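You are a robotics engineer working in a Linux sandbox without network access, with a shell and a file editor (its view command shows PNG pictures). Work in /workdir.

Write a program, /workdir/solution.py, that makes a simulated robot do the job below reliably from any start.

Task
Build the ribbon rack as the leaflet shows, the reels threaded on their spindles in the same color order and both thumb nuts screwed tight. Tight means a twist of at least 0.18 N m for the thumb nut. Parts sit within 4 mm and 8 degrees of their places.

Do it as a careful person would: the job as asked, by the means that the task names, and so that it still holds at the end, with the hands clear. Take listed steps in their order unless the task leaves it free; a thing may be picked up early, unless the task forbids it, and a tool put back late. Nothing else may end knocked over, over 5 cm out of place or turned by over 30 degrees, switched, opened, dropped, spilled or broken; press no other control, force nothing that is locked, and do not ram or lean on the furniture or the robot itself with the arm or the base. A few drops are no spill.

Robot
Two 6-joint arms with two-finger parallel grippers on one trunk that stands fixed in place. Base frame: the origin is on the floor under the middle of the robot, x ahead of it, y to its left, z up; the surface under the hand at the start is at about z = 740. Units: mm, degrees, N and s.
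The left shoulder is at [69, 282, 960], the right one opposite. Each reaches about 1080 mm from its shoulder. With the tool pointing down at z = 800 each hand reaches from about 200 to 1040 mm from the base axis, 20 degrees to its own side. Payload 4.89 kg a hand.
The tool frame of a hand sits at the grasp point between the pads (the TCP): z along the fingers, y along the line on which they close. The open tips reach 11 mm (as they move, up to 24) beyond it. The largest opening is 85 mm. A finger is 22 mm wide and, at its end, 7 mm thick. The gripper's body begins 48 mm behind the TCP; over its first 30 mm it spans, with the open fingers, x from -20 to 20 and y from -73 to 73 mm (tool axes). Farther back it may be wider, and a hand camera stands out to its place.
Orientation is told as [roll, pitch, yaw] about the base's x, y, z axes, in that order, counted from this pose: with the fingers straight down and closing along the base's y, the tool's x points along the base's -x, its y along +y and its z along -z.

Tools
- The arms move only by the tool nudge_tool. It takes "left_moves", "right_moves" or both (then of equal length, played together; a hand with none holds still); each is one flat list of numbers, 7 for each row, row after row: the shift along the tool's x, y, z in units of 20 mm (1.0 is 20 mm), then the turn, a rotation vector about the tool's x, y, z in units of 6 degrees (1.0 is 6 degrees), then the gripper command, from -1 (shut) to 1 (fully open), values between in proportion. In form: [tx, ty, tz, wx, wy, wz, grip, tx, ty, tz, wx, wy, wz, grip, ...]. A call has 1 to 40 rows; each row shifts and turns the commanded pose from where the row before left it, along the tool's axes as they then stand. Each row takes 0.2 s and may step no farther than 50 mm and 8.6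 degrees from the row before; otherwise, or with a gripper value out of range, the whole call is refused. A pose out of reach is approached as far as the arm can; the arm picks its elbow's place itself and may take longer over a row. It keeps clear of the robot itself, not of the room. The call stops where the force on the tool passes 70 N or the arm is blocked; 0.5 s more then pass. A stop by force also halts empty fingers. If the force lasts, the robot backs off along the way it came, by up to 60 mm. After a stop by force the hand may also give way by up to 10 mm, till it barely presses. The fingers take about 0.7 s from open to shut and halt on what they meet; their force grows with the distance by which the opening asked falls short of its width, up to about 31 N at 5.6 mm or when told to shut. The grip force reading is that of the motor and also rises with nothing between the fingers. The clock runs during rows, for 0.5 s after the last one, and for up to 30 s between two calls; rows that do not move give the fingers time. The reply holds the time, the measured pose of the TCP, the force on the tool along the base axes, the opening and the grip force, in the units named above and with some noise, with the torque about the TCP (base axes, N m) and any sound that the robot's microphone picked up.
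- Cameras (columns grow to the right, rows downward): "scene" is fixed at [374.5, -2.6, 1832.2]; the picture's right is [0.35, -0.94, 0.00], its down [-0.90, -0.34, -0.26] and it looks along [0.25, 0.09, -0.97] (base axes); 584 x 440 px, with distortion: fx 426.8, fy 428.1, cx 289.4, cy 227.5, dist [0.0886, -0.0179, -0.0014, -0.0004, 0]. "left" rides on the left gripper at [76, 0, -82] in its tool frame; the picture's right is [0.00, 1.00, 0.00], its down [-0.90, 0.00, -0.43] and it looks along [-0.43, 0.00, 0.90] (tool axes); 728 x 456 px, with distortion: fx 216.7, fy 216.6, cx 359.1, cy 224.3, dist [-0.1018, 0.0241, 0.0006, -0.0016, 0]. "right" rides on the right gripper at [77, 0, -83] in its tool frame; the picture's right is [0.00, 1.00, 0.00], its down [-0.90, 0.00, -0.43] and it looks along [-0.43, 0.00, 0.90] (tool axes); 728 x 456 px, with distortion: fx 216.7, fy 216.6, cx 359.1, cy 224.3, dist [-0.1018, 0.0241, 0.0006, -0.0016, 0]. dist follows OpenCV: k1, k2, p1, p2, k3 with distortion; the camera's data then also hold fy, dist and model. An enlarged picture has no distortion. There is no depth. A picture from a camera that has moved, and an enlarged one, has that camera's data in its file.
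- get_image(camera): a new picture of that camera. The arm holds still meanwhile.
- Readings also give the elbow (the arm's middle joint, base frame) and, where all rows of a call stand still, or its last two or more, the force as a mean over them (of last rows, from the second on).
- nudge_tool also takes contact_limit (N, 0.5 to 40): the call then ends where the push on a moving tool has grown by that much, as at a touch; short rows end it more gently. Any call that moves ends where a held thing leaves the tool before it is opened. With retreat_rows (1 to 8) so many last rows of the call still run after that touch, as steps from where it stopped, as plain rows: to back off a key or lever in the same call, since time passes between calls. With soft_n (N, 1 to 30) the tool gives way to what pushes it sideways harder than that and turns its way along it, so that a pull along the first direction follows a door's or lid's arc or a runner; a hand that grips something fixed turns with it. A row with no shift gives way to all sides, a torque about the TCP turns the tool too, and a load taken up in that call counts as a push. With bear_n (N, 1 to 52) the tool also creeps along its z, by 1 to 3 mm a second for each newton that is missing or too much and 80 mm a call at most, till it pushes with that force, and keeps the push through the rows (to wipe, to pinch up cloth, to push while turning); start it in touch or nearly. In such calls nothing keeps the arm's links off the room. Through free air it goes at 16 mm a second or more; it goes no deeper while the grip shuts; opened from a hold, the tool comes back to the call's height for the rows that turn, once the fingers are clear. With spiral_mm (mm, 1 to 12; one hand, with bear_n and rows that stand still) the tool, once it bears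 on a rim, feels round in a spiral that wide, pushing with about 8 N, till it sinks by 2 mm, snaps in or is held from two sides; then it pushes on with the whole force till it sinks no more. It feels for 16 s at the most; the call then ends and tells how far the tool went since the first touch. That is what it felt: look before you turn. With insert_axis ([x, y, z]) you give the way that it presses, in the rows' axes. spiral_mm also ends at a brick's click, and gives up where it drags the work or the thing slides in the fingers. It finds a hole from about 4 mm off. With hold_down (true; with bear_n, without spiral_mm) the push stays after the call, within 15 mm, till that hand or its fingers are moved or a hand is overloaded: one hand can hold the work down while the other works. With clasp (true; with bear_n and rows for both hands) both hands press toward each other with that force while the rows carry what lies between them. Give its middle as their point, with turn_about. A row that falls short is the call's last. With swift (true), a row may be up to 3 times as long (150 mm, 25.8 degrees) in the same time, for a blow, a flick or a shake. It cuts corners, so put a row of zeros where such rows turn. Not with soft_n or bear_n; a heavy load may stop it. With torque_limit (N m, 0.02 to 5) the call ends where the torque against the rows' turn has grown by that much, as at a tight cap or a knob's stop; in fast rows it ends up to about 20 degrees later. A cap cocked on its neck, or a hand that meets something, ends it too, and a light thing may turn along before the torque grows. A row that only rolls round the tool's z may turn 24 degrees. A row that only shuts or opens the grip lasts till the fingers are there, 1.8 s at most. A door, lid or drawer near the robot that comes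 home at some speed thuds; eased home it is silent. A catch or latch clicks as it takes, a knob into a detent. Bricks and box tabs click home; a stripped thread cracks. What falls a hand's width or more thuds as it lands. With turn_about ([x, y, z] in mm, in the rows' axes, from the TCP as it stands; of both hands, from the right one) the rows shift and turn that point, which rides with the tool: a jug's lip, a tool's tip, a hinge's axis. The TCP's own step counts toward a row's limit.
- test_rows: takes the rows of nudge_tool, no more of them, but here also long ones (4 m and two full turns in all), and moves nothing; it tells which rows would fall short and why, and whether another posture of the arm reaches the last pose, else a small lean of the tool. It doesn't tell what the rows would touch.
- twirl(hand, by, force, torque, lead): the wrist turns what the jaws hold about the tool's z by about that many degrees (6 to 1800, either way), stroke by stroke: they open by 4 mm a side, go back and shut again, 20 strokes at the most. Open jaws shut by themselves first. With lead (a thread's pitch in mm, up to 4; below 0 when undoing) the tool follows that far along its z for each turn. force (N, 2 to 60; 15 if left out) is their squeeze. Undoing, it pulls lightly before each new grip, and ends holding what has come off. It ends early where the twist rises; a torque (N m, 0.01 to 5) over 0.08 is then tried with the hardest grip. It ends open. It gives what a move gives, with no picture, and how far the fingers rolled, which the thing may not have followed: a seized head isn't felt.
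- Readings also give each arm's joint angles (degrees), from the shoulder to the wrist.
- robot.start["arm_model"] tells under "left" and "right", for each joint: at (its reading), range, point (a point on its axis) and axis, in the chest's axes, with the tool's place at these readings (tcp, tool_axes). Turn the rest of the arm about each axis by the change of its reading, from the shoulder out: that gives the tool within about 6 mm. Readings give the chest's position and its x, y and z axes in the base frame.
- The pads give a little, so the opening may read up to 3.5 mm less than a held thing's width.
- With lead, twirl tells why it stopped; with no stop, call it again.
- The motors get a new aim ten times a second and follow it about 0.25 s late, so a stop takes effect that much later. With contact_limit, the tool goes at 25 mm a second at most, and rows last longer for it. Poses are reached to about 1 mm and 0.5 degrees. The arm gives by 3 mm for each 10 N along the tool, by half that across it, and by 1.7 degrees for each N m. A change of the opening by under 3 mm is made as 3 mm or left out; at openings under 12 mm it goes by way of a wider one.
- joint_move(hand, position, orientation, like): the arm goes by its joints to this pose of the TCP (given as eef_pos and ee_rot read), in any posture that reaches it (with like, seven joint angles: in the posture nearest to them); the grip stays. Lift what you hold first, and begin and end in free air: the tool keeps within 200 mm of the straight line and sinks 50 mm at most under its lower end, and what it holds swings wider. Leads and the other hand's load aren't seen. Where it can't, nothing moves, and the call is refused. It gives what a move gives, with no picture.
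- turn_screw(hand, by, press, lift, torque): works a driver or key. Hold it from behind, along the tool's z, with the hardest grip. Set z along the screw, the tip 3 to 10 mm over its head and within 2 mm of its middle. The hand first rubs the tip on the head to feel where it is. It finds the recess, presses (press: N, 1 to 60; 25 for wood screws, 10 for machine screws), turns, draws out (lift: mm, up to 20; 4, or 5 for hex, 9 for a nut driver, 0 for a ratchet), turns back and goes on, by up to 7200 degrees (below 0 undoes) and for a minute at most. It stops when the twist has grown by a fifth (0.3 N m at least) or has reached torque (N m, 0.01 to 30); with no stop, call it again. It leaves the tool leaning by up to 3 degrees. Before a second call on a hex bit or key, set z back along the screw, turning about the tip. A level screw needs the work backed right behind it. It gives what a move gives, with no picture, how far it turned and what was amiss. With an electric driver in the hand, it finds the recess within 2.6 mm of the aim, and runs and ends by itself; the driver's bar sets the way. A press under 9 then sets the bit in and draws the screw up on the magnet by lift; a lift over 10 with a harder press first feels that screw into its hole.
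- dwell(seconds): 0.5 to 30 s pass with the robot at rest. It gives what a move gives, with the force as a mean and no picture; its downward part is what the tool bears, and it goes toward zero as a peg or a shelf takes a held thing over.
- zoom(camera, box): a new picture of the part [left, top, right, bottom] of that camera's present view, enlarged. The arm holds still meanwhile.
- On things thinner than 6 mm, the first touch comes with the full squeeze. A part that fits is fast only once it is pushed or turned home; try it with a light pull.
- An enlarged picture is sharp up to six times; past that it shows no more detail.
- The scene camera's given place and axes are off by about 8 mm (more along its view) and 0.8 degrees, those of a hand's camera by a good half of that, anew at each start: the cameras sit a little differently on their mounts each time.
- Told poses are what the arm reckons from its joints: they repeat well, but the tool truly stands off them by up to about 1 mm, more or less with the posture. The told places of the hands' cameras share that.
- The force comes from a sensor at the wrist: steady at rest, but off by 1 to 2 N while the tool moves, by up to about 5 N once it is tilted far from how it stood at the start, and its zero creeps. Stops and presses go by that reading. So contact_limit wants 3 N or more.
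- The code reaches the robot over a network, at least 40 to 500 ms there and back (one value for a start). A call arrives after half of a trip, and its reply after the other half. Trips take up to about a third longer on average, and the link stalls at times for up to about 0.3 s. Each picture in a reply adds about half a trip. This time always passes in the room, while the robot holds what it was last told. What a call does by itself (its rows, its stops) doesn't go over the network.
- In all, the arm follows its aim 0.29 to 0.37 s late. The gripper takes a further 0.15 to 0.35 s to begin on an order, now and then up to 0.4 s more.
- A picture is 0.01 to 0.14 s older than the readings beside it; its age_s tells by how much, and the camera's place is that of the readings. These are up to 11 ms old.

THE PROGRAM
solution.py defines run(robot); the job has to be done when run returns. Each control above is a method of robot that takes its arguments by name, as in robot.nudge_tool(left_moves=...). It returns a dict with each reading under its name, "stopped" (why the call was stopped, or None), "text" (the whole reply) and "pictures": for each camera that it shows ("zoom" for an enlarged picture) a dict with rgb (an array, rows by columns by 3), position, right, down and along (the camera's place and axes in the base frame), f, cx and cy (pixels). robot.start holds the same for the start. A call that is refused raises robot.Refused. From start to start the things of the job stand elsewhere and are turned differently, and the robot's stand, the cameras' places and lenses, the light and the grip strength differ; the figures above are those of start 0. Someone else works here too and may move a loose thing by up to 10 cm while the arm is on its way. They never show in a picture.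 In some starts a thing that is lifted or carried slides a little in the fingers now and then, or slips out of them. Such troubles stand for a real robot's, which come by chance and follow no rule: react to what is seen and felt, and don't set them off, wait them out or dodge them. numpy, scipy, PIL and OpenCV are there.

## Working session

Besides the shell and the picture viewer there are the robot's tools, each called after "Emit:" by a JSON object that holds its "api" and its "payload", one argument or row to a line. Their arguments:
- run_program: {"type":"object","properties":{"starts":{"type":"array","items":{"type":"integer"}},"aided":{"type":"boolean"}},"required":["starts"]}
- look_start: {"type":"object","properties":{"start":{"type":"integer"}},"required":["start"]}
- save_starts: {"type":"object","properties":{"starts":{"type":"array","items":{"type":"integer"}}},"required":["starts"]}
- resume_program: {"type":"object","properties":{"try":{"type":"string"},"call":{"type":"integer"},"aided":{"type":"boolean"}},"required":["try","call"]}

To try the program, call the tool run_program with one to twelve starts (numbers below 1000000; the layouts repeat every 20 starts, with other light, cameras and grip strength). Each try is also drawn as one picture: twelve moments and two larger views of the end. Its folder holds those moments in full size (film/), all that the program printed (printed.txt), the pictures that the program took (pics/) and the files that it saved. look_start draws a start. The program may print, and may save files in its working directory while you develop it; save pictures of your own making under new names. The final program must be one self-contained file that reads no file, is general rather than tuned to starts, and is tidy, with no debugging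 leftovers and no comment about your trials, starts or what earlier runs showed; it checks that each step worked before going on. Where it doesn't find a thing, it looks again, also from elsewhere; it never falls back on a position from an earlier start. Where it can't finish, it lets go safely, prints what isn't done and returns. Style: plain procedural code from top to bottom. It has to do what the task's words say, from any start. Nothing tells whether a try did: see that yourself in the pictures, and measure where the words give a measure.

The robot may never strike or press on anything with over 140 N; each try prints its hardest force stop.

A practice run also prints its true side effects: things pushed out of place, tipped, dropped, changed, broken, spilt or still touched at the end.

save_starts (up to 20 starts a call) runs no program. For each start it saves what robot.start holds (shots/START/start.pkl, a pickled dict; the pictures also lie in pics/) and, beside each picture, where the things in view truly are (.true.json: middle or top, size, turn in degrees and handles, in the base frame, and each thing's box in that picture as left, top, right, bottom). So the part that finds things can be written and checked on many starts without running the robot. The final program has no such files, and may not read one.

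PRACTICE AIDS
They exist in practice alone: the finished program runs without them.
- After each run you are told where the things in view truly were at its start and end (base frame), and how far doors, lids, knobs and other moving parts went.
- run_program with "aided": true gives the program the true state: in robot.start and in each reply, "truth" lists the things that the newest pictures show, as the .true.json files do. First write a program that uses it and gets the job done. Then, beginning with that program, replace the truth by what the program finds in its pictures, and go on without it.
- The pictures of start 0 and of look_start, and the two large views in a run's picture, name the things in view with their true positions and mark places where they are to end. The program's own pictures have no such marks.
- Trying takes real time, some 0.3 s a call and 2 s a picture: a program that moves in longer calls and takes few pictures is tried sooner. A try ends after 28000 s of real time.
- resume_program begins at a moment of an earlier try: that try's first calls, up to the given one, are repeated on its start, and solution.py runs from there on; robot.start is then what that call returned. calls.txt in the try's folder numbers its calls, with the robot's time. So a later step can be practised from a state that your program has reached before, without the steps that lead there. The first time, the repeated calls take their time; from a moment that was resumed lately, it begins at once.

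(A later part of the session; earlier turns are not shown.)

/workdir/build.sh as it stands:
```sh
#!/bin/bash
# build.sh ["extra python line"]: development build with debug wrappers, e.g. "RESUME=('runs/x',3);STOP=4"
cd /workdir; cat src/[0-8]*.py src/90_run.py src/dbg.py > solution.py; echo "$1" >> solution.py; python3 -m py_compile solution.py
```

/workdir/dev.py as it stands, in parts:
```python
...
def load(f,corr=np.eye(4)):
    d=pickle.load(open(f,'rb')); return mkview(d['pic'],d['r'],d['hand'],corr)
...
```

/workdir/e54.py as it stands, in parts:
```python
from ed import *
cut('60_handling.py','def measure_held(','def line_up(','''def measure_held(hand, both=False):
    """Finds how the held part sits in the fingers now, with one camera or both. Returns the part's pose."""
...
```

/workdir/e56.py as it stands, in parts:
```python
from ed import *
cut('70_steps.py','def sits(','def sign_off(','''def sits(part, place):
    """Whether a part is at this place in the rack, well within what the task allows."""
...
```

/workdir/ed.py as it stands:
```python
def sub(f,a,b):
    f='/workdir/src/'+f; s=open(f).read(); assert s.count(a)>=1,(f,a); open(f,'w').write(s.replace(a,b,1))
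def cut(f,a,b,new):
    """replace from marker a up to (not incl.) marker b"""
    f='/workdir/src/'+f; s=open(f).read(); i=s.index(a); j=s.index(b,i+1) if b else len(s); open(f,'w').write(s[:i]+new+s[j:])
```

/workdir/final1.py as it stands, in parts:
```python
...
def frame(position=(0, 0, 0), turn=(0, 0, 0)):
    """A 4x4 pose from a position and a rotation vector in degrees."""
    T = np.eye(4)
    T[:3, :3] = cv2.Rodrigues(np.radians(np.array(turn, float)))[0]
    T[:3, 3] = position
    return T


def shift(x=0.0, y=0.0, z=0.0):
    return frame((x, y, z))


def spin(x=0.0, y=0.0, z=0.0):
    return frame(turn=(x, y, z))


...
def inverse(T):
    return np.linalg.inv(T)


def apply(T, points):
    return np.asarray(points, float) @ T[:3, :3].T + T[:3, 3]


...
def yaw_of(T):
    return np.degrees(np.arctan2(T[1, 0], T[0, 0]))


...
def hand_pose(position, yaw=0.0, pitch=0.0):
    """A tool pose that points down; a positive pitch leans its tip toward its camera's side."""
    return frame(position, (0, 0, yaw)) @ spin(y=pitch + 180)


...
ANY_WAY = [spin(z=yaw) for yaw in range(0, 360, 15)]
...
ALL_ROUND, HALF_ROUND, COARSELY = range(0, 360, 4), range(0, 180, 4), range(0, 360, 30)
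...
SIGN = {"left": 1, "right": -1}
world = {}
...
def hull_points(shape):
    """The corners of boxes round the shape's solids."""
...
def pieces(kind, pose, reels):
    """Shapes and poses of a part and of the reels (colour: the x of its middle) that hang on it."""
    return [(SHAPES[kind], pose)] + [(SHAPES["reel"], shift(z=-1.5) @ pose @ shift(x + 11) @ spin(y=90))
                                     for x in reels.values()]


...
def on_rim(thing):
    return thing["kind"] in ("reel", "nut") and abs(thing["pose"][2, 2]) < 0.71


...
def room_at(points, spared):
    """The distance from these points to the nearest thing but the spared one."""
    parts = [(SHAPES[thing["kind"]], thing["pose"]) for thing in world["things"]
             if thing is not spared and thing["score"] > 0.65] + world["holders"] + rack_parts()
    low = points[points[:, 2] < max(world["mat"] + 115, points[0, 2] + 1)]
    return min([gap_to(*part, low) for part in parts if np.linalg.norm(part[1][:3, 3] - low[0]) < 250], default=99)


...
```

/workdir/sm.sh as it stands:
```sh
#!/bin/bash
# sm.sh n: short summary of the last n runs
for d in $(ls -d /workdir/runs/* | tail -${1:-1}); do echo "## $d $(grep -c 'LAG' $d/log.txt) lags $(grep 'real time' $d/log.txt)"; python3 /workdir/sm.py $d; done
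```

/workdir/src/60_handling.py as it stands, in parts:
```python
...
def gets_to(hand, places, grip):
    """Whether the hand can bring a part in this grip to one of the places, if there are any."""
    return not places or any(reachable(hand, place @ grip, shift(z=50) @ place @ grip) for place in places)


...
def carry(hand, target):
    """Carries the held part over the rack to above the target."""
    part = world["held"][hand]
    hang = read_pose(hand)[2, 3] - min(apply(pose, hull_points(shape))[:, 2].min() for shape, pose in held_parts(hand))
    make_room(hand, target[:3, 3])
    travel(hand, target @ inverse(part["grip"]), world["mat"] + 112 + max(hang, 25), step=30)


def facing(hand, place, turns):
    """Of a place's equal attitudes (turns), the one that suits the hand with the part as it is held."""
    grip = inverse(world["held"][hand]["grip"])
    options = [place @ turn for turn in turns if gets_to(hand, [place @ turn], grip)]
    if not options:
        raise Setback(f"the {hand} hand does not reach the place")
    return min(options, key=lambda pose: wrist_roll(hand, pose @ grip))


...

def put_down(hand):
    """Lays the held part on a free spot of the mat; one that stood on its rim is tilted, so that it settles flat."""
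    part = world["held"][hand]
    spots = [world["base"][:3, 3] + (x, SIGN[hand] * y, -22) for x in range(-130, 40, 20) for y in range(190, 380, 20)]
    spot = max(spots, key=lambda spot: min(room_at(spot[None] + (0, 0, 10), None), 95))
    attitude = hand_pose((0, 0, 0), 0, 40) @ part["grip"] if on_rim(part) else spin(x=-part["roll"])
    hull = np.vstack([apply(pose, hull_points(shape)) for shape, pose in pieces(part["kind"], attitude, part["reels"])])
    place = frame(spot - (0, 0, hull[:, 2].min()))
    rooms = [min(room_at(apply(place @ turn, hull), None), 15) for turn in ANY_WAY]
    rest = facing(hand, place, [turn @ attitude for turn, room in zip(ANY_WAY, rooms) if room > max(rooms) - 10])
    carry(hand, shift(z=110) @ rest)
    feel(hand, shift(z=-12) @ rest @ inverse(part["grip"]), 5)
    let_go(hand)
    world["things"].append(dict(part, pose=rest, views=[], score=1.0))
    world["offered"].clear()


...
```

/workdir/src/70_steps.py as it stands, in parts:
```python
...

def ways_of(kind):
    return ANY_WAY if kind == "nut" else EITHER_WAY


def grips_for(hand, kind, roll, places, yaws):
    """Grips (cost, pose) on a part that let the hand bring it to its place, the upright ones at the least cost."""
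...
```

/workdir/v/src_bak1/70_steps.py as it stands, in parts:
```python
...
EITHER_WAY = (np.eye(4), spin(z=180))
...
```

```bash
cd /workdir; python3 - <<'EOF'
from ed import *
cut('60_handling.py','def put_down','    carry(hand, shift(z=110) @ rest)','''def put_down(hand):
    """Lays the held part on a free spot of the mat; one that stood on its rim is tilted, so that it settles flat."""
    part = world["held"][hand]
    attitude = hand_pose((0, 0, 0), 0, 40) @ part["grip"] if on_rim(part) else spin(x=-part["roll"])
    hull = np.vstack([apply(pose, hull_points(shape)) for shape, pose in pieces(part["kind"], attitude, part["reels"])])
    places = [frame(world["base"][:3, 3] + (x, SIGN[hand] * y, -22 - hull[:, 2].min()), (0, 0, yaw))
              for x, y, yaw in product(range(-130, 40, 20), range(190, 380, 20), HALF_ROUND[::7])]
    place = max(places, key=lambda place: min(room_at(apply(place, np.vstack([hull, hull / 2])), None), 60))
    rest = facing(hand, place, [turn @ attitude for turn in ways_of(part["kind"])])
''')
sub('70_steps.py','''def ways_of(kind):
    return ANY_WAY if kind == "nut" else EITHER_WAY


''','')
sub('60_handling.py','''def facing(hand''','''def ways_of(kind):
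    return ANY_WAY if kind in ("nut", "reel") else EITHER_WAY


def facing(hand''')
sub('60_handling.py','HALF_ROUND[::7]','range(0, 180, 30)')
EOF
grep -n "ways_of" src/*.py; sed -n '/^def put_down/,/^def lay_flat/p' src/60_handling.py
python3 - <<'EOF'
from dev import *
import time
for s in (405,412):
    w=pickle.load(open(f'runs/057_start{s}/world.pkl','rb')); world.update(w); part=world['things'].pop(); print(part['kind'],part['pose'][:3,3],part['reels'])
    attitude=np.eye(4); hand='left'
    hull = np.vstack([apply(pose, hull_points(shape)) for shape, pose in pieces(part["kind"], attitude, part["reels"])])
    t=time.time()
    places = [frame(world["base"][:3, 3] + (x, SIGN[hand] * y, -22 - hull[:, 2].min()), (0, 0, yaw))
              for x, y, yaw in product(range(-130, 40, 20), range(190, 380, 20), range(0,180,30))]
    f=lambda place: min(room_at(apply(place, np.vstack([hull, hull / 2])), None), 60)
    place = max(places, key=f); print(place[:3,3],yaw_of(place),f(place),f(part['pose']),time.time()-t)
    print([(t['kind'],t['pose'][:2,3].round(),round(t['score'],2)) for t in world['things'] if t['pose'][1,3]>0])
EOF
```

```text
src/60_handling.py:206:def ways_of(kind):
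src/60_handling.py:237:    rest = facing(hand, place, [turn @ attitude for turn in ways_of(part["kind"])])
src/70_steps.py:62:    places = [world["base"] @ place @ turn for turn in ways_of(kind)]
def put_down(hand):
    """Lays the held part on a free spot of the mat; one that stood on its rim is tilted, so that it settles flat."""
    part = world["held"][hand]
    attitude = hand_pose((0, 0, 0), 0, 40) @ part["grip"] if on_rim(part) else spin(x=-part["roll"])
    hull = np.vstack([apply(pose, hull_points(shape)) for shape, pose in pieces(part["kind"], attitude, part["reels"])])
    places = [frame(world["base"][:3, 3] + (x, SIGN[hand] * y, -22 - hull[:, 2].min()), (0, 0, yaw))
              for x, y, yaw in product(range(-130, 40, 20), range(190, 380, 20), range(0, 180, 30))]
    place = max(places, key=lambda place: min(room_at(apply(place, np.vstack([hull, hull / 2])), None), 60))
    rest = facing(hand, place, [turn @ attitude for turn in ways_of(part["kind"])])
    carry(hand, shift(z=110) @ rest)
    feel(hand, shift(z=-12) @ rest @ inverse(part["grip"]), 5)
    let_go(hand)
    world["things"].append(dict(part, pose=rest, views=[], score=1.0))
    world["offered"].clear()


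def lay_flat(hand, thing):
spindle [664.01 140.77 777.32] {'purple': 25, 'blue': 47, 'pink': -25, 'black': -47}
[664.01 140.77 777.32] 90.0 35.830038036528784 5.237082580086394 0.9333372116088867
[('nut', array([740., 221.]), np.float64(0.88)), ('keeper', array([560., 311.]), np.float64(0.81)), ('keeper', array([534.,  91.]), np.float64(0.76)), ('hoop', array([584., 136.]), np.float64(0.76)), ('spindle', array([764., 335.]), np.float64(0.73)), ('nut', array([529., 182.]), np.float64(0.68)), ('keeper', array([586., 130.]), np.float64(0.65))]
spindle [554.6  420.66 777.29] {'purple': 25, 'blue': 47, 'pink': -25, 'black': -47}
[554.6  420.66 777.29] 90.0 38.66607234591699 9.869825278958047 0.7260570526123047
[('keeper', array([479., 362.]), np.float64(0.8)), ('hoop', array([532., 240.]), np.float64(0.79)), ('spindle', array([714., 386.]), np.float64(0.78)), ('nut', array([488.,  96.]), np.float64(0.78)), ('nut', array([573., 214.]), np.float64(0.77)), ('keeper', array([498., 201.]), np.float64(0.77)), ('hoop', array([554., 239.]), np.float64(0.61))]
```

```bash
cd /workdir; python3 - <<'EOF'
from ed import *
cut('60_handling.py','    places = [frame(world["base"][:3, 3] + (x, SIGN','    carry(hand, shift(z=110) @ rest)','''    turns = [turn @ attitude for turn in ways_of(part["kind"])]

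    def merit(place):
        return (gets_to(hand, [place @ turn for turn in turns], inverse(part["grip"])),
                min(room_at(apply(place, np.vstack([hull, hull / 2])), None), 60))

    places = [frame(world["base"][:3, 3] + (x, SIGN[hand] * y, -22 - hull[:, 2].min()), (0, 0, yaw))
              for x, y, yaw in product(range(-130, 40, 20), range(190, 380, 20), range(0, 180, 30))]
    rest = facing(hand, max(places, key=merit), turns)
''')
EOF
./build.sh "MAXSET=14;LIMIT=1000"; awk 'length>120' src/[0-9]*.py
```

```text
(no output)
```

Emit:
{"api": "run_program", "payload": {
  "starts": [413,414,415,416,417,418,419,420,421,422,423,424],
  "aided": true
}}

```text
start 413: the program ran to its end; ended at 1464 s after 595 calls; force stops 0; side effects: none; picture: runs/058_start413/film.png
truly, at the start (base frame, mm): rack base middle [735.0, 50.0, 759.0], turned -90.0 degrees; slotted side middle [775.0, 205.0, 793.0], turned -90.0 degrees; keeper strip middle [542.0, 288.0, 756.0], turned -175.0 degrees; slotted side middle [775.0, 265.0, 793.0], turned -90.0 degrees; keeper strip middle [535.0, 478.0, 752.0], turned 9.0 degrees; spindle middle [765.0, 386.0, 765.0], turned 90.0 degrees; ribbon reel middle [881.0, -231.0, 756.0], turned 106.0 degrees; ribbon reel middle [710.0, -352.0, 759.0], turned -19.0 degrees; ribbon reel middle [694.0, -231.0, 759.0], turned -33.0 degrees; ribbon reel middle [785.0, -151.0, 759.0], turned 87.0 degrees; spindle middle [765.0, 436.0, 765.0], turned 90.0 degrees; ribbon reel middle [524.0, -126.0, 757.0], turned -93.0 degrees; ribbon reel middle [816.0, -350.0, 759.0], turned -79.0 degrees; ribbon reel middle [681.0, -125.0, 759.0], turned 33.0 degrees; ribbon reel middle [582.0, -322.0, 759.0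], turned -34.0 degrees; guide hoop middle [585.0, 235.0, 774.0], turned -90.0 degrees
truly, at the end (base frame, mm): rack base middle [732.0, 48.0, 759.0], turned -91.0 degrees; slotted side middle [744.0, -22.0, 797.0], turned -91.0 degrees; keeper strip middle [746.0, 117.0, 825.0], turned -91.0 degrees; slotted side middle [746.0, 116.0, 797.0], turned -91.0 degrees; keeper strip middle [744.0, -22.0, 825.0], turned -92.0 degrees; spindle middle [710.0, 48.0, 805.0], turned 179.0 degrees; ribbon reel middle [711.0, 95.0, 803.0], turned -1.0 degrees; ribbon reel middle [710.0, 73.0, 803.0], turned 179.0 degrees; ribbon reel middle [709.0, 23.0, 803.0], turned -1.0 degrees; ribbon reel middle [708.0, 1.0, 803.0], turned 179.0 degrees; spindle middle [781.0, 45.0, 805.0], turned 179.0 degrees; ribbon reel middle [782.0, 92.0, 803.0], turned 179.0 degrees; ribbon reel middle [781.0, 70.0, 803.0], turned 179.0 degrees; ribbon reel middle [780.0, 20.0, 803.0], turned -1.0 degrees; ribbon reel middle [780.0, -2.0, 803.0], turned -1.0 degrees; guide hoop middle [659.0, 50.0, 778.0], turned -92.0 degrees
The ribbon rack is built.

start 414: the program ran to its end; ended at 1563 s after 610 calls; force stops 0; side effects: none; picture: runs/058_start414/film.png
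truly, at the start (base frame, mm): rack base middle [685.0, -50.0, 759.0], turned -90.0 degrees; slotted side middle [725.0, 105.0, 793.0], turned -90.0 degrees; keeper strip middle [497.0, 292.0, 756.0], turned -177.0 degrees; slotted side middle [725.0, 165.0, 793.0], turned -90.0 degrees; keeper strip middle [588.0, 214.0, 756.0], turned -16.0 degrees; spindle middle [715.0, 286.0, 765.0], turned 90.0 degrees; ribbon reel middle [723.0, -319.0, 759.0], turned 140.0 degrees; ribbon reel middle [620.0, -311.0, 759.0], turned 61.0 degrees; ribbon reel middle [663.0, -472.0, 759.0], turned -4.0 degrees; ribbon reel middle [750.0, -230.0, 759.0], turned -90.0 degrees; spindle middle [715.0, 336.0, 765.0], turned 90.0 degrees; ribbon reel middle [532.0, -364.0, 759.0], turned -76.0 degrees; ribbon reel middle [777.0, -434.0, 759.0], turned -176.0 degrees; ribbon reel middle [481.0, 22.0, 758.0], turned 49.0 degrees; ribbon reel middle [608.0, -401.0, 759.0], turned -179.0 degrees; guide hoop middle [535.0, 135.0, 774.0], turned -90.0 degrees
truly, at the end (base frame, mm): rack base middle [686.0, -48.0, 759.0], turned -88.0 degrees; slotted side middle [702.0, -116.0, 797.0], turned -88.0 degrees; keeper strip middle [698.0, 22.0, 825.0], turned -88.0 degrees; slotted side middle [698.0, 22.0, 797.0], turned -88.0 degrees; keeper strip middle [702.0, -117.0, 825.0], turned -88.0 degrees; spindle middle [736.0, -48.0, 805.0], turned -179.0 degrees; ribbon reel middle [663.0, -3.0, 803.0], turned 2.0 degrees; ribbon reel middle [664.0, -25.0, 803.0], turned 2.0 degrees; ribbon reel middle [665.0, -75.0, 803.0], turned -178.0 degrees; ribbon reel middle [665.0, -97.0, 803.0], turned 2.0 degrees; spindle middle [664.0, -50.0, 805.0], turned -178.0 degrees; ribbon reel middle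 [735.0, -1.0, 803.0], turned -179.0 degrees; ribbon reel middle [735.0, -23.0, 803.0], turned -179.0 degrees; ribbon reel middle [736.0, -73.0, 803.0], turned -179.0 degrees; ribbon reel middle [736.0, -95.0, 803.0], turned 1.0 degrees; guide hoop middle [614.0, -49.0, 778.0], turned -88.0 degrees
The ribbon rack is built.

start 415: the program ran to its end; ended at 2911 s after 1000 calls; force stops 0; side effects: none; picture: runs/058_start415/film.png
truly, at the start (base frame, mm): rack base middle [685.0, 50.0, 759.0], turned -90.0 degrees; slotted side middle [725.0, 205.0, 793.0], turned -90.0 degrees; keeper strip middle [586.0, 252.0, 756.0], turned -21.0 degrees; slotted side middle [725.0, 265.0, 793.0], turned -90.0 degrees; keeper strip middle [518.0, 458.0, 756.0], turned 35.0 degrees; spindle middle [715.0, 386.0, 765.0], turned 90.0 degrees; ribbon reel middle [941.0, -221.0, 751.0], turned 129.0 degrees; ribbon reel middle [519.0, -117.0, 759.0], turned 50.0 degrees; ribbon reel middle [645.0, -256.0, 759.0], turned -2.0 degrees; ribbon reel middle [750.0, -95.0, 759.0], turned -76.0 degrees; spindle middle [715.0, 436.0, 765.0], turned 90.0 degrees; ribbon reel middle [550.0, -220.0, 759.0], turned -90.0 degrees; ribbon reel middle [712.0, -353.0, 759.0], turned 140.0 degrees; ribbon reel middle [474.0, 105.0, 757.0], turned -103.0 degrees; ribbon reel middle [567.0, -310.0, 759.0], turned 71.0 degrees; guide hoop middle [535.0, 235.0, 774.0], turned -90.0 degrees
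truly, at the end (base frame, mm): rack base middle [693.0, -122.0, 759.0], turned -74.0 degrees; slotted side middle [725.0, -184.0, 797.0], turned -74.0 degrees; keeper strip middle [724.0, -183.0, 825.0], turned -74.0 degrees; slotted side middle [577.0, 58.0, 758.0], turned -23.0 degrees; keeper strip middle [606.0, 45.0, 759.0], turned -171.0 degrees; spindle middle [673.0, -100.0, 797.0], turned -135.0 degrees; ribbon reel middle [549.0, -126.0, 778.0], turned 18.0 degrees; ribbon reel middle [571.0, -132.0, 782.0], turned 75.0 degrees; ribbon reel middle [616.0, -148.0, 799.0], turned 87.0 degrees; ribbon reel middle [637.0, -156.0, 803.0], turned 66.0 degrees; spindle middle [593.0, -140.0, 791.0], turned -104.0 degrees; ribbon reel middle [638.0, -67.0, 798.0], turned -135.0 degrees; ribbon reel middle [656.0, -82.0, 797.0], turned -134.0 degrees; ribbon reel middle [703.0, -131.0, 798.0], turned 48.0 degrees; ribbon reel middle [721.0, -147.0, 797.0], turned -135.0 degrees; guide hoop middle [535.0, 235.0, 774.0], turned -90.0 degrees
Stopped, as the nut is no longer where it was. Not done: the left thumb nut, the guide hoop.
limit')
                                    ^^^^^^^^^^^^^^^^^^^^^^^^^^^^^^^
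RuntimeError: dev limit

start 416: the program ran to its end; ended at 2794 s after 1000 calls; force stops 0; side effects: none; picture: runs/058_start416/film.png
truly, at the start (base frame, mm): rack base middle [635.0, 0.0, 759.0], turned -90.0 degrees; slotted side middle [675.0, 155.0, 793.0], turned -90.0 degrees; keeper strip middle [449.0, 349.0, 756.0], turned -160.0 degrees; slotted side middle [675.0, 215.0, 793.0], turned -90.0 degrees; keeper strip middle [520.0, 317.0, 756.0], turned -177.0 degrees; spindle middle [665.0, 336.0, 765.0], turned 90.0 degrees; ribbon reel middle [784.0, -285.0, 756.0], turned -5.0 degrees; ribbon reel middle [471.0, -191.0, 759.0], turned 154.0 degrees; ribbon reel middle [644.0, -420.0, 759.0], turned -44.0 degrees; ribbon reel middle [700.0, -180.0, 759.0], turned -90.0 degrees; spindle middle [665.0, 386.0, 765.0], turned 90.0 degrees; ribbon reel middle [600.0, -276.0, 759.0], turned 117.0 degrees; ribbon reel middle [755.0, -409.0, 759.0], turned -79.0 degrees; ribbon reel middle [492.0, -108.0, 759.0], turned -99.0 degrees; ribbon reel middle [528.0, -364.0, 759.0], turned 95.0 degrees; guide hoop middle [485.0, 185.0, 774.0], turned -90.0 degrees
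truly, at the end (base frame, mm): rack base middle [573.0, -60.0, 759.0], turned -61.0 degrees; slotted side middle [617.0, -114.0, 797.0], turned -61.0 degrees; keeper strip middle [536.0, 624.0, 751.0], turned 90.0 degrees; slotted side middle [515.0, 604.0, 750.0], turned 45.0 degrees; keeper strip middle [617.0, -114.0, 825.0], turned -62.0 degrees; spindle middle [710.0, 35.0, 774.0], turned 179.0 degrees; ribbon reel middle [621.0, 84.0, 794.0], turned -18.0 degrees; ribbon reel middle [608.0, 48.0, 798.0], turned 165.0 degrees; ribbon reel middle [584.0, -19.0, 797.0], turned -19.0 degrees; ribbon reel middle [577.0, -41.0, 797.0], turned -19.0 degrees; spindle middle [600.0, 24.0, 797.0], turned 160.0 degrees; ribbon reel middle [712.0, 84.0, 775.0], turned 178.0 degrees; ribbon reel middle [709.0, 60.0, 775.0], turned -2.0 degrees; ribbon reel middle [709.0, 8.0, 775.0], turned -1.0 degrees; ribbon reel middle [708.0, -15.0, 775.0], turned 178.0 degrees; guide hoop middle [485.0, 185.0, 774.0], turned -90.0 degrees
limit')
                                    ^^^^^^^^^^^^^^^^^^^^^^^^^^^^^^^
RuntimeError: dev limit

start 417: the program ran to its end; ended at 1430 s after 563 calls; force stops 0; side effects: none; picture: runs/058_start417/film.png
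truly, at the start (base frame, mm): rack base middle [685.0, 50.0, 759.0], turned -90.0 degrees; slotted side middle [725.0, 205.0, 793.0], turned -90.0 degrees; keeper strip middle [502.0, 479.0, 752.0], turned 28.0 degrees; slotted side middle [725.0, 265.0, 793.0], turned -90.0 degrees; keeper strip middle [696.0, 331.0, 756.0], turned 102.0 degrees; spindle middle [715.0, 386.0, 765.0], turned 90.0 degrees; ribbon reel middle [822.0, -220.0, 758.0], turned 34.0 degrees; ribbon reel middle [545.0, 97.0, 759.0], turned -170.0 degrees; ribbon reel middle [635.0, -346.0, 759.0], turned -180.0 degrees; ribbon reel middle [750.0, -130.0, 759.0], turned -90.0 degrees; spindle middle [715.0, 436.0, 765.0], turned 90.0 degrees; ribbon reel middle [550.0, -220.0, 759.0], turned -90.0 degrees; ribbon reel middle [726.0, -289.0, 759.0], turned -176.0 degrees; ribbon reel middle [539.0, -307.0, 759.0], turned 155.0 degrees; ribbon reel middle [644.0, -185.0, 759.0], turned 81.0 degrees; guide hoop middle [535.0, 235.0, 774.0], turned -90.0 degrees
truly, at the end (base frame, mm): rack base middle [685.0, 50.0, 759.0], turned -90.0 degrees; slotted side middle [699.0, -19.0, 797.0], turned -89.0 degrees; keeper strip middle [699.0, 119.0, 825.0], turned -90.0 degrees; slotted side middle [698.0, 119.0, 797.0], turned -89.0 degrees; keeper strip middle [699.0, -19.0, 825.0], turned 91.0 degrees; spindle middle [735.0, 52.0, 805.0], turned -180.0 degrees; ribbon reel middle [663.0, 99.0, 803.0], turned 1.0 degrees; ribbon reel middle [663.0, 77.0, 803.0], turned 1.0 degrees; ribbon reel middle [664.0, 27.0, 803.0], turned 0.0 degrees; ribbon reel middle [664.0, 5.0, 803.0], turned 0.0 degrees; spindle middle [663.0, 52.0, 805.0], turned -180.0 degrees; ribbon reel middle [735.0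, 99.0, 803.0], turned -180.0 degrees; ribbon reel middle [735.0, 77.0, 803.0], turned 0.0 degrees; ribbon reel middle [735.0, 27.0, 803.0], turned -180.0 degrees; ribbon reel middle [735.0, 5.0, 803.0], turned -180.0 degrees; guide hoop middle [613.0, 50.0, 778.0], turned -90.0 degrees
The ribbon rack is built.

start 418: the program ran to its end; ended at 1398 s after 563 calls; force stops 0; side effects: none; picture: runs/058_start418/film.png
truly, at the start (base frame, mm): rack base middle [585.0, 50.0, 759.0], turned -90.0 degrees; slotted side middle [625.0, 205.0, 793.0], turned -90.0 degrees; keeper strip middle [415.0, 431.0, 756.0], turned 128.0 degrees; slotted side middle [625.0, 265.0, 793.0], turned -90.0 degrees; keeper strip middle [574.0, 470.0, 756.0], turned 90.0 degrees; spindle middle [615.0, 386.0, 765.0], turned 90.0 degrees; ribbon reel middle [678.0, -224.0, 759.0], turned 12.0 degrees; ribbon reel middle [375.0, -11.0, 757.0], turned -144.0 degrees; ribbon reel middle [576.0, -208.0, 759.0], turned 92.0 degrees; ribbon reel middle [651.0, -103.0, 759.0], turned 151.0 degrees; spindle middle [615.0, 436.0, 765.0], turned 90.0 degrees; ribbon reel middle [425.0, -180.0, 759.0], turned 4.0 degrees; ribbon reel middle [462.0, -370.0, 759.0], turned 147.0 degrees; ribbon reel middle [550.0, -130.0, 759.0], turned -90.0 degrees; ribbon reel middle [680.0, -361.0, 759.0], turned -159.0 degrees; guide hoop middle [435.0, 235.0, 774.0], turned -90.0 degrees
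truly, at the end (base frame, mm): rack base middle [581.0, 49.0, 759.0], turned -89.0 degrees; slotted side middle [597.0, -20.0, 797.0], turned -89.0 degrees; keeper strip middle [597.0, -20.0, 825.0], turned 91.0 degrees; slotted side middle [594.0, 118.0, 797.0], turned -88.0 degrees; keeper strip middle [593.0, 119.0, 825.0], turned 92.0 degrees; spindle middle [631.0, 51.0, 805.0], turned -179.0 degrees; ribbon reel middle [558.0, 97.0, 803.0], turned 1.0 degrees; ribbon reel middle [559.0, 75.0, 803.0], turned -179.0 degrees; ribbon reel middle [560.0, 25.0, 803.0], turned -179.0 degrees; ribbon reel middle [561.0, 3.0, 803.0], turned -179.0 degrees; spindle middle [560.0, 50.0, 805.0], turned -179.0 degrees; ribbon reel middle [629.0, 98.0, 803.0], turned -179.0 degrees; ribbon reel middle [630.0, 76.0, 803.0], turned 1.0 degrees; ribbon reel middle [631.0, 26.0, 803.0], turned 1.0 degrees; ribbon reel middle [631.0, 4.0, 803.0], turned 1.0 degrees; guide hoop middle [509.0, 48.0, 778.0], turned -89.0 degrees
The ribbon rack is built.

start 419: the program ran to its end; ended at 1683 s after 610 calls; force stops 0; side effects: none; picture: runs/058_start419/film.png
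truly, at the start (base frame, mm): rack base middle [585.0, -50.0, 759.0], turned -90.0 degrees; slotted side middle [625.0, 105.0, 793.0], turned -90.0 degrees; keeper strip middle [479.0, 389.0, 752.0], turned -9.0 degrees; slotted side middle [625.0, 165.0, 793.0], turned -90.0 degrees; keeper strip middle [511.0, 201.0, 756.0], turned 162.0 degrees; spindle middle [615.0, 286.0, 765.0], turned 90.0 degrees; ribbon reel middle [850.0, -272.0, 751.0], turned 35.0 degrees; ribbon reel middle [456.0, -254.0, 759.0], turned 120.0 degrees; ribbon reel middle [542.0, -448.0, 759.0], turned 127.0 degrees; ribbon reel middle [646.0, -218.0, 759.0], turned 12.0 degrees; spindle middle [615.0, 336.0, 765.0], turned 90.0 degrees; ribbon reel middle [395.0, -360.0, 759.0], turned 57.0 degrees; ribbon reel middle [653.0, -446.0, 759.0], turned 155.0 degrees; ribbon reel middle [408.0, -114.0, 759.0], turned -137.0 degrees; ribbon reel middle [575.0, -324.0, 759.0], turned -20.0 degrees; guide hoop middle [435.0, 135.0, 774.0], turned -90.0 degrees
truly, at the end (base frame, mm): rack base middle [583.0, -49.0, 759.0], turned -90.0 degrees; slotted side middle [596.0, 20.0, 797.0], turned -90.0 degrees; keeper strip middle [596.0, 20.0, 825.0], turned -90.0 degrees; slotted side middle [596.0, -118.0, 797.0], turned -90.0 degrees; keeper strip middle [595.0, -119.0, 825.0], turned 90.0 degrees; spindle middle [560.0, -49.0, 805.0], turned 179.0 degrees; ribbon reel middle [560.0, -2.0, 803.0], turned -1.0 degrees; ribbon reel middle [560.0, -24.0, 803.0], turned -1.0 degrees; ribbon reel middle [560.0, -74.0, 803.0], turned 179.0 degrees; ribbon reel middle [560.0, -96.0, 803.0], turned 179.0 degrees; spindle middle [632.0, -51.0, 805.0], turned 179.0 degrees; ribbon reel middle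 [632.0, -4.0, 803.0], turned -1.0 degrees; ribbon reel middle [632.0, -26.0, 803.0], turned -1.0 degrees; ribbon reel middle [632.0, -76.0, 803.0], turned -1.0 degrees; ribbon reel middle [632.0, -98.0, 803.0], turned -1.0 degrees; guide hoop middle [511.0, -50.0, 778.0], turned -91.0 degrees
The ribbon rack is built.

start 420: the program ran to its end; ended at 1384 s after 553 calls; force stops 0; side effects: none; picture: runs/058_start420/film.png
truly, at the start (base frame, mm): rack base middle [735.0, 50.0, 759.0], turned -90.0 degrees; slotted side middle [775.0, 205.0, 793.0], turned -90.0 degrees; keeper strip middle [732.0, 344.0, 756.0], turned 84.0 degrees; slotted side middle [775.0, 265.0, 793.0], turned -90.0 degrees; keeper strip middle [628.0, 466.0, 752.0], turned -15.0 degrees; spindle middle [765.0, 386.0, 765.0], turned 90.0 degrees; ribbon reel middle [770.0, -230.0, 759.0], turned 25.0 degrees; ribbon reel middle [600.0, -130.0, 759.0], turned -90.0 degrees; ribbon reel middle [544.0, -47.0, 759.0], turned 87.0 degrees; ribbon reel middle [817.0, -106.0, 759.0], turned 94.0 degrees; spindle middle [765.0, 436.0, 765.0], turned 90.0 degrees; ribbon reel middle [634.0, -246.0, 759.0], turned 149.0 degrees; ribbon reel middle [787.0, -325.0, 759.0], turned -48.0 degrees; ribbon reel middle [700.0, -130.0, 759.0], turned -90.0 degrees; ribbon reel middle [621.0, -355.0, 759.0], turned 159.0 degrees; guide hoop middle [585.0, 235.0, 774.0], turned -90.0 degrees
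truly, at the end (base frame, mm): rack base middle [736.0, 50.0, 759.0], turned -90.0 degrees; slotted side middle [749.0, 119.0, 797.0], turned -90.0 degrees; keeper strip middle [749.0, -19.0, 825.0], turned 90.0 degrees; slotted side middle [750.0, -19.0, 797.0], turned -90.0 degrees; keeper strip middle [749.0, 119.0, 825.0], turned -89.0 degrees; spindle middle [785.0, 51.0, 805.0], turned 180.0 degrees; ribbon reel middle [713.0, 99.0, 803.0], turned 0.0 degrees; ribbon reel middle [713.0, 77.0, 803.0], turned -180.0 degrees; ribbon reel middle [713.0, 27.0, 803.0], turned -180.0 degrees; ribbon reel middle [714.0, 5.0, 803.0], turned -180.0 degrees; spindle middle [713.0, 52.0, 805.0], turned -180.0 degrees; ribbon reel middle [785.0, 99.0, 803.0], turned 1.0 degrees; ribbon reel middle [785.0, 76.0, 803.0], turned 180.0 degrees; ribbon reel middle [785.0, 26.0, 803.0], turned 0.0 degrees; ribbon reel middle [785.0, 4.0, 803.0], turned 180.0 degrees; guide hoop middle [663.0, 50.0, 778.0], turned -90.0 degrees
The ribbon rack is built.

start 421: the program ran to its end; ended at 1660 s after 595 calls; force stops 0; side effects: none; picture: runs/058_start421/film.png
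truly, at the start (base frame, mm): rack base middle [676.0, -46.0, 759.0], turned -91.0 degrees; slotted side middle [719.0, 108.0, 793.0], turned -91.0 degrees; keeper strip middle [492.0, 168.0, 756.0], turned 165.0 degrees; slotted side middle [720.0, 168.0, 793.0], turned -91.0 degrees; keeper strip middle [671.0, 229.0, 756.0], turned -66.0 degrees; spindle middle [712.0, 289.0, 765.0], turned 89.0 degrees; ribbon reel middle [736.0, -317.0, 759.0], turned -91.0 degrees; ribbon reel middle [485.0, -176.0, 759.0], turned 111.0 degrees; ribbon reel middle [511.0, -403.0, 759.0], turned 57.0 degrees; ribbon reel middle [738.0, -227.0, 759.0], turned -91.0 degrees; spindle middle [713.0, 339.0, 765.0], turned 89.0 degrees; ribbon reel middle [512.0, -309.0, 759.0], turned -173.0 degrees; ribbon reel middle [785.0, -407.0, 759.0], turned 123.0 degrees; ribbon reel middle [625.0, -197.0, 759.0], turned 108.0 degrees; ribbon reel middle [608.0, -323.0, 759.0], turned -35.0 degrees; guide hoop middle [530.0, 142.0, 774.0], turned -91.0 degrees
truly, at the end (base frame, mm): rack base middle [676.0, -45.0, 759.0], turned -91.0 degrees; slotted side middle [692.0, 23.0, 797.0], turned -91.0 degrees; keeper strip middle [691.0, 23.0, 825.0], turned 90.0 degrees; slotted side middle [688.0, -115.0, 797.0], turned -91.0 degrees; keeper strip middle [688.0, -114.0, 825.0], turned -91.0 degrees; spindle middle [655.0, -48.0, 805.0], turned -1.0 degrees; ribbon reel middle [656.0, -1.0, 803.0], turned 179.0 degrees; ribbon reel middle [655.0, -23.0, 803.0], turned -1.0 degrees; ribbon reel middle [654.0, -73.0, 803.0], turned 179.0 degrees; ribbon reel middle [653.0, -95.0, 803.0], turned -1.0 degrees; spindle middle [727.0, -48.0, 805.0], turned -1.0 degrees; ribbon reel middle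 [728.0, -1.0, 803.0], turned 179.0 degrees; ribbon reel middle [728.0, -23.0, 803.0], turned -1.0 degrees; ribbon reel middle [727.0, -73.0, 803.0], turned 179.0 degrees; ribbon reel middle [726.0, -95.0, 803.0], turned -1.0 degrees; guide hoop middle [604.0, -44.0, 778.0], turned -91.0 degrees
The ribbon rack is built.

start 422: the program ran to its end; ended at 1692 s after 643 calls; force stops 0; side effects: none; picture: runs/058_start422/film.png
truly, at the start (base frame, mm): rack base middle [735.0, -50.0, 759.0], turned -90.0 degrees; slotted side middle [775.0, 105.0, 793.0], turned -90.0 degrees; keeper strip middle [637.0, 147.0, 756.0], turned 2.0 degrees; slotted side middle [775.0, 165.0, 793.0], turned -90.0 degrees; keeper strip middle [628.0, 351.0, 756.0], turned -153.0 degrees; spindle middle [765.0, 286.0, 765.0], turned 90.0 degrees; ribbon reel middle [864.0, -315.0, 759.0], turned -178.0 degrees; ribbon reel middle [586.0, -187.0, 759.0], turned -32.0 degrees; ribbon reel middle [628.0, -286.0, 759.0], turned 51.0 degrees; ribbon reel middle [800.0, -230.0, 759.0], turned -90.0 degrees; spindle middle [765.0, 336.0, 765.0], turned 90.0 degrees; ribbon reel middle [571.0, -395.0, 759.0], turned 42.0 degrees; ribbon reel middle [781.0, -377.0, 759.0], turned -47.0 degrees; ribbon reel middle [715.0, -204.0, 759.0], turned -80.0 degrees; ribbon reel middle [735.0, -492.0, 757.0], turned 12.0 degrees; guide hoop middle [585.0, 135.0, 774.0], turned -90.0 degrees
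truly, at the end (base frame, mm): rack base middle [735.0, -50.0, 759.0], turned -90.0 degrees; slotted side middle [749.0, -119.0, 797.0], turned -90.0 degrees; keeper strip middle [748.0, 20.0, 825.0], turned 90.0 degrees; slotted side middle [749.0, 19.0, 797.0], turned -90.0 degrees; keeper strip middle [749.0, -120.0, 825.0], turned -89.0 degrees; spindle middle [784.0, -49.0, 805.0], turned 180.0 degrees; ribbon reel middle [713.0, -1.0, 803.0], turned 0.0 degrees; ribbon reel middle [712.0, -23.0, 803.0], turned 180.0 degrees; ribbon reel middle [712.0, -73.0, 803.0], turned 180.0 degrees; ribbon reel middle [712.0, -95.0, 803.0], turned 0.0 degrees; spindle middle [712.0, -48.0, 805.0], turned 180.0 degrees; ribbon reel middle [784.0, -2.0, 803.0], turned 0.0 degrees; ribbon reel middle [784.0, -24.0, 803.0], turned 180.0 degrees; ribbon reel middle [784.0, -74.0, 803.0], turned 0.0 degrees; ribbon reel middle [784.0, -96.0, 803.0], turned 0.0 degrees; guide hoop middle [662.0, -50.0, 778.0], turned -90.0 degrees
The ribbon rack is built.

start 423: the program ran to its end; ended at 1656 s after 616 calls; force stops 0; side effects: none; picture: runs/058_start423/film.png
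truly, at the start (base frame, mm): rack base middle [785.0, -100.0, 759.0], turned -90.0 degrees; slotted side middle [825.0, 55.0, 793.0], turned -90.0 degrees; keeper strip middle [563.0, 238.0, 748.0], turned 8.0 degrees; slotted side middle [825.0, 115.0, 793.0], turned -90.0 degrees; keeper strip middle [720.0, 94.0, 756.0], turned -154.0 degrees; spindle middle [815.0, 236.0, 765.0], turned 90.0 degrees; ribbon reel middle [973.0, -362.0, 751.0], turned -146.0 degrees; ribbon reel middle [616.0, -70.0, 759.0], turned -24.0 degrees; ribbon reel middle [749.0, -371.0, 759.0], turned 31.0 degrees; ribbon reel middle [871.0, -251.0, 759.0], turned 104.0 degrees; spindle middle [815.0, 286.0, 765.0], turned 90.0 degrees; ribbon reel middle [574.0, -407.0, 757.0], turned -71.0 degrees; ribbon reel middle [670.0, -523.0, 759.0], turned 122.0 degrees; ribbon reel middle [746.0, -244.0, 759.0], turned 12.0 degrees; ribbon reel middle [799.0, -539.0, 757.0], turned 101.0 degrees; guide hoop middle [635.0, 85.0, 774.0], turned -90.0 degrees
truly, at the end (base frame, mm): rack base middle [784.0, -99.0, 759.0], turned -90.0 degrees; slotted side middle [798.0, -168.0, 797.0], turned -90.0 degrees; keeper strip middle [796.0, -30.0, 825.0], turned -89.0 degrees; slotted side middle [797.0, -30.0, 797.0], turned -90.0 degrees; keeper strip middle [797.0, -168.0, 825.0], turned 90.0 degrees; spindle middle [833.0, -99.0, 805.0], turned -180.0 degrees; ribbon reel middle [762.0, -52.0, 803.0], turned 180.0 degrees; ribbon reel middle [762.0, -74.0, 803.0], turned -180.0 degrees; ribbon reel middle [762.0, -124.0, 803.0], turned -180.0 degrees; ribbon reel middle [762.0, -146.0, 803.0], turned -180.0 degrees; spindle middle [762.0, -99.0, 805.0], turned -180.0 degrees; ribbon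 reel middle [833.0, -52.0, 803.0], turned -180.0 degrees; ribbon reel middle [833.0, -74.0, 803.0], turned 0.0 degrees; ribbon reel middle [833.0, -124.0, 803.0], turned -180.0 degrees; ribbon reel middle [834.0, -146.0, 803.0], turned -180.0 degrees; guide hoop middle [711.0, -100.0, 778.0], turned -90.0 degrees
The ribbon rack is built.

start 424: the program ran to its end; ended at 1644 s after 715 calls; force stops 0; side effects: none; picture: runs/058_start424/film.png
truly, at the start (base frame, mm): rack base middle [585.0, -100.0, 759.0], turned -90.0 degrees; slotted side middle [625.0, 55.0, 793.0], turned -90.0 degrees; keeper strip middle [419.0, 290.0, 756.0], turned -13.0 degrees; slotted side middle [625.0, 115.0, 793.0], turned -90.0 degrees; keeper strip middle [492.0, 201.0, 756.0], turned 171.0 degrees; spindle middle [615.0, 236.0, 765.0], turned 90.0 degrees; ribbon reel middle [728.0, -371.0, 757.0], turned 143.0 degrees; ribbon reel middle [428.0, -143.0, 759.0], turned 110.0 degrees; ribbon reel middle [421.0, -455.0, 759.0], turned 160.0 degrees; ribbon reel middle [640.0, -310.0, 759.0], turned 1.0 degrees; spindle middle [615.0, 286.0, 765.0], turned 90.0 degrees; ribbon reel middle [551.0, -509.0, 759.0], turned -179.0 degrees; ribbon reel middle [660.0, -523.0, 759.0], turned -8.0 degrees; ribbon reel middle [550.0, -280.0, 759.0], turned -90.0 degrees; ribbon reel middle [556.0, -412.0, 759.0], turned -141.0 degrees; guide hoop middle [435.0, 85.0, 774.0], turned -90.0 degrees
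truly, at the end (base frame, mm): rack base middle [584.0, -101.0, 759.0], turned -89.0 degrees; slotted side middle [598.0, -170.0, 797.0], turned -89.0 degrees; keeper strip middle [598.0, -169.0, 825.0], turned -89.0 degrees; slotted side middle [597.0, -31.0, 797.0], turned -89.0 degrees; keeper strip middle [597.0, -32.0, 825.0], turned -88.0 degrees; spindle middle [633.0, -98.0, 805.0], turned -180.0 degrees; ribbon reel middle [562.0, -56.0, 803.0], turned 0.0 degrees; ribbon reel middle [562.0, -78.0, 803.0], turned 0.0 degrees; ribbon reel middle [562.0, -128.0, 803.0], turned 0.0 degrees; ribbon reel middle [562.0, -150.0, 803.0], turned -180.0 degrees; spindle middle [562.0, -103.0, 805.0], turned -180.0 degrees; ribbon reel middle [633.0, -50.0, 803.0], turned -179.0 degrees; ribbon reel middle [633.0, -72.0, 803.0], turned 1.0 degrees; ribbon reel middle [633.0, -123.0, 803.0], turned 0.0 degrees; ribbon reel middle [633.0, -145.0, 803.0], turned 0.0 degrees; guide hoop middle [512.0, -102.0, 778.0], turned -90.0 degrees
The ribbon rack is built.
```

```bash
cd /workdir; cp final1.py solution.py; ./sm.sh 12 | cut -c1-700
```

```text
## /workdir/runs/058_start413 17 lags [595 1464s] real time 1699.1676428318024
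0:are  | 40:side h0.6  | 69:side h16.55 sp16.4  | 99:spindle 125:held(spindle 0.55 TE1.8) <<180 the reel is no longer where it was>> 197:None(reel/pink@682,-125,769) h-1.51  | 275:spindle 303:held(spindle 0.62 TE1.2) 306:held(spindle 0.59 TE1.6) h-0.95  | 437:keeper h0.12  | 465:keeper h0.11  | 493:nut h0.37 tw920 tw900 tw83T  | 529:nut h0.22 551:held(nut 1.0 TE137.6) tw920 tw900 tw82T  | 565:hoop h-1.23
## /workdir/runs/058_start414 23 lags [610 1563s] real time 1742.0653128623962
0:are  | 40:side h0.73  | 64:side h16.52 sp14.5  | 96:spindle h-0.33  | 242:spindle h0.13  | 402:keeper h-0.04  | 432:keeper 454:held(keeper 0.88 TE2.3) 456:held(keeper 0.85 TE2.6) h1.73  | 463:nut h6.43 sp3.6 tw920 tw900 tw102T  | 505:nut <<516 the nut right hand>> (thud) <<529 the nut right hand>> 536:None(nut@544,-38,762) h2.83 sp1.4 tw920 tw900 tw102T  | 575:hoop h-0.07
## /workdir/runs/058_start415 24 lags [1001 2911s] real time 3099.5821661949158
0:are  | 40:side h0.03  | 65:side h15.54 sp15.9  | 95:spindle (thud) <<203 the reel right hand>> 252:base0.84 h1.83  | 267:spindle h0.37  | 416:keeper 435:held(keeper 0.86 TE2.3) h-0.3  | 448:keeper h1.93  | 476:nut h0.03 tw920 tw900 tw82T  | 512:nut h6.55 sp3.3 <<542 the nut right hand>> 549:sight0.48 <<549 the left nut is not on the stud>> <<572 the base cannot be made out>> 577:held(nut 0.62 TE0) <<590 the base cannot be made out>> 595:put_down 600:None(nut@562,67,762) 606:None(nut@593,-157,783) 611:None(nut@632,45,761) <<619 the fingers met something on the way to the nut>> 628:None(nut@580,-143,748) 635:None(nut@609,-98,837) S*15 676:None(nut@931,152,761) S <<686 the fingers met somethi
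## /workdir/runs/058_start416 49 lags [1001 2794s] real time 2764.5965073108673
0:are  | 40:side h17.13 sp16.6  | 70:side h16.59 sp16.2 104:base0.76  | 104:spindle 202:held(spindle 0.64 TE1.6) 218:held(spindle 0.68 TE1.8) h0.62  | 255:spindle <<299 the fingers met something on the way to the reel>> 362:held(spindle 0.7 TE1.4) 379:held(spindle 0.68 TE1.6) h-0.6  | 414:keeper h0.07  | 448:keeper h0.4  | 476:nut h0.09 tw920 tw900 tw102T  | 514:nut h0.28 <<538 the nut does not sink onto the stud>> <<554 the base cannot be made out>> 559:put_down 563:sight0.0 <<563 the left nut is not on the stud>> 569:None(nut@569,659,761) (thud) 583:put_down 583:lay_flat 587:None(nut@558,649,763) (thud) 602:put_down 602:lay_flat 606:None(nut@559,649,763) (thud) 622:put_down 622:lay_flat S 
## /workdir/runs/058_start417 10 lags [563 1430s] real time 1647.2829608917236
0:are  | 40:side h0.86  | 69:side h0.57  | 94:spindle 232:held(spindle 0.63 TE1.5) h-1.54  | 242:spindle 339:held(spindle 0.61 TE0.6) 385:held(spindle 0.58 TE0.3) 389:held(spindle 0.72 TE0.2) 391:held(spindle 0.58 TE0.5) h0.01  | 399:keeper h-0.49  | 427:keeper h0.02  | 455:nut h-0.38 tw920 tw900 tw107T  | 494:nut h0.13 tw920 tw900 tw108T  | 533:hoop h-0.07
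## /workdir/runs/058_start418 15 lags [563 1398s] real time 1686.993946313858
0:are  | 40:side h0.56  | 67:side h0.41  | 90:spindle h0.7  | 242:spindle h0.45  | 400:keeper h-0.37  | 428:keeper 432:room0.4 440:base0.84 h0.31  | 454:nut h0.88 tw920 tw900 tw104T  | 490:nut h7.03 sp4.0 tw920 tw900 tw104T  | 529:hoop 546:base0.84 549:held(hoop 0.98 TE6.0) 551:held(hoop 0.99 TE5.6) 553:held(hoop 0.99 TE6.2) h-3.4
## /workdir/runs/058_start419 12 lags [610 1683s] real time 1845.7005853652954
0:are  | 40:side h16.26 sp15.7  | 73:side h0.28  | 102:spindle 192:held(spindle 0.63 TE1.4) 201:held(spindle 0.63 TE0.6) 244:held(spindle 0.72 TE0.8) h-1.75  | 256:spindle 348:held(spindle 0.5 TE0.3) 351:held(spindle 0.64 TE0.6) 360:held(spindle 0.61 TE0.4) 380:held(spindle 0.64 TE0.4) h-0.25  | 416:keeper h0.48  | 447:keeper h0.93  | 475:nut h0.74 tw920 tw900 tw102T  | 513:nut S 530:put_down 530:lay_flat h0.37 tw920 tw900 tw103T  | 566:hoop <<577 the hoop left hand>> h-0.17
## /workdir/runs/058_start420 5 lags [553 1384s] real time 1623.3749990463257
0:are  | 40:side h0.54  | 67:side h0.54  | 92:spindle h-0.43  | 240:spindle h-0.29  | 387:keeper h-0.37  | 421:keeper h1.21  | 449:nut h0.15 tw920 tw900 tw103T  | 487:nut h0.24 tw920 tw900 tw103T  | 525:hoop h0.27
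## /workdir/runs/058_start421 11 lags [595 1660s] real time 1666.6342322826385
0:are  | 40:side h-0.01  | 66:side h-0.21  | 95:spindle <<144 the reel right hand>> h-0.37  | 260:spindle h-0.88  | 410:keeper h-0.51  | 439:keeper 443:room-0.8 h-0.94  | 467:nut h-0.23 tw920 tw900 tw105T  | 504:nut (thud) <<516 the nut left hand>> 523:None(nut@652,18,763) h0.86 tw920 tw900 tw104T  | 561:hoop h-0.93
## /workdir/runs/058_start422 13 lags [643 1692s] real time 1819.805894613266
0:are  | 40:side h0.1  | 66:side h0.24  | 91:spindle <<133 the reel is no longer where it was>> 140:None(reel/blue@571,-395,770) h1.43  | 250:spindle h1.36  | 397:keeper h0.12  | 424:keeper h-0.15  | 452:nut <<461 the fingers met something on the way to the nut>> <<472 the fingers met something on the way to the nut>> h3.64 sp3.5 tw920 tw900 tw102T  | 514:nut S*15 554:None(nut@971,366,763) S 560:None(nut@521,-247,753) 574:put_down 574:lay_flat h0.39 tw920 tw900 tw102T  | 612:hoop h1.18
## /workdir/runs/058_start423 13 lags [616 1656s] real time 1836.6465997695923
0:are  | 40:side h0.89  | 66:side h0.99  | 94:spindle h0.4  | 244:spindle (thud) <<272 the reel right hand>> 288:put_down 288:lay_flat h0.5  | 423:keeper h1.29  | 454:keeper S*4 492:hand_over 501:held(keeper 0.9 TE2.9) h1.19  | 510:nut h0.41 tw920 tw900 tw155T  | 549:nut h4.07 sp3.9 tw920 tw900 tw172T  | 588:hoop h1.55
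## /workdir/runs/058_start424 28 lags [715 1644s] real time 1854.0965507030487
0:are  | 40:side h0.48  | 68:side (thud) <<80 the side left hand>> 88:sight0.43 <<88 the left side is not seen in its place>> 96:None(side@638,-67,820) 101:None(side@598,-35,818) h0.43  | 126:spindle <<207 the reel is no longer where it was>> 225:None(reel/pink@550,-280,770) (thud) <<238 the reel right hand>> 260:None(reel/pink@513,-249,771) 289:held(spindle 0.62 TE1.8) 306:held(spindle 0.62 TE1.3) h-1.03  | 342:spindle 450:held(spindle 0.62 TE2.0) <<465 the reel right hand>> 530:held(spindle 0.63 TE0.4) 532:held(spindle 0.67 TE0.7) 536:held(spindle 0.59 TE3.0) h-1.8  | 544:keeper h1.64  | 575:keeper h0.21  | 605:nut h0.62 tw920 tw900 tw104T  | 642:nut h6.18 sp4.0 tw920 tw900 tw104T  | 681:h
```

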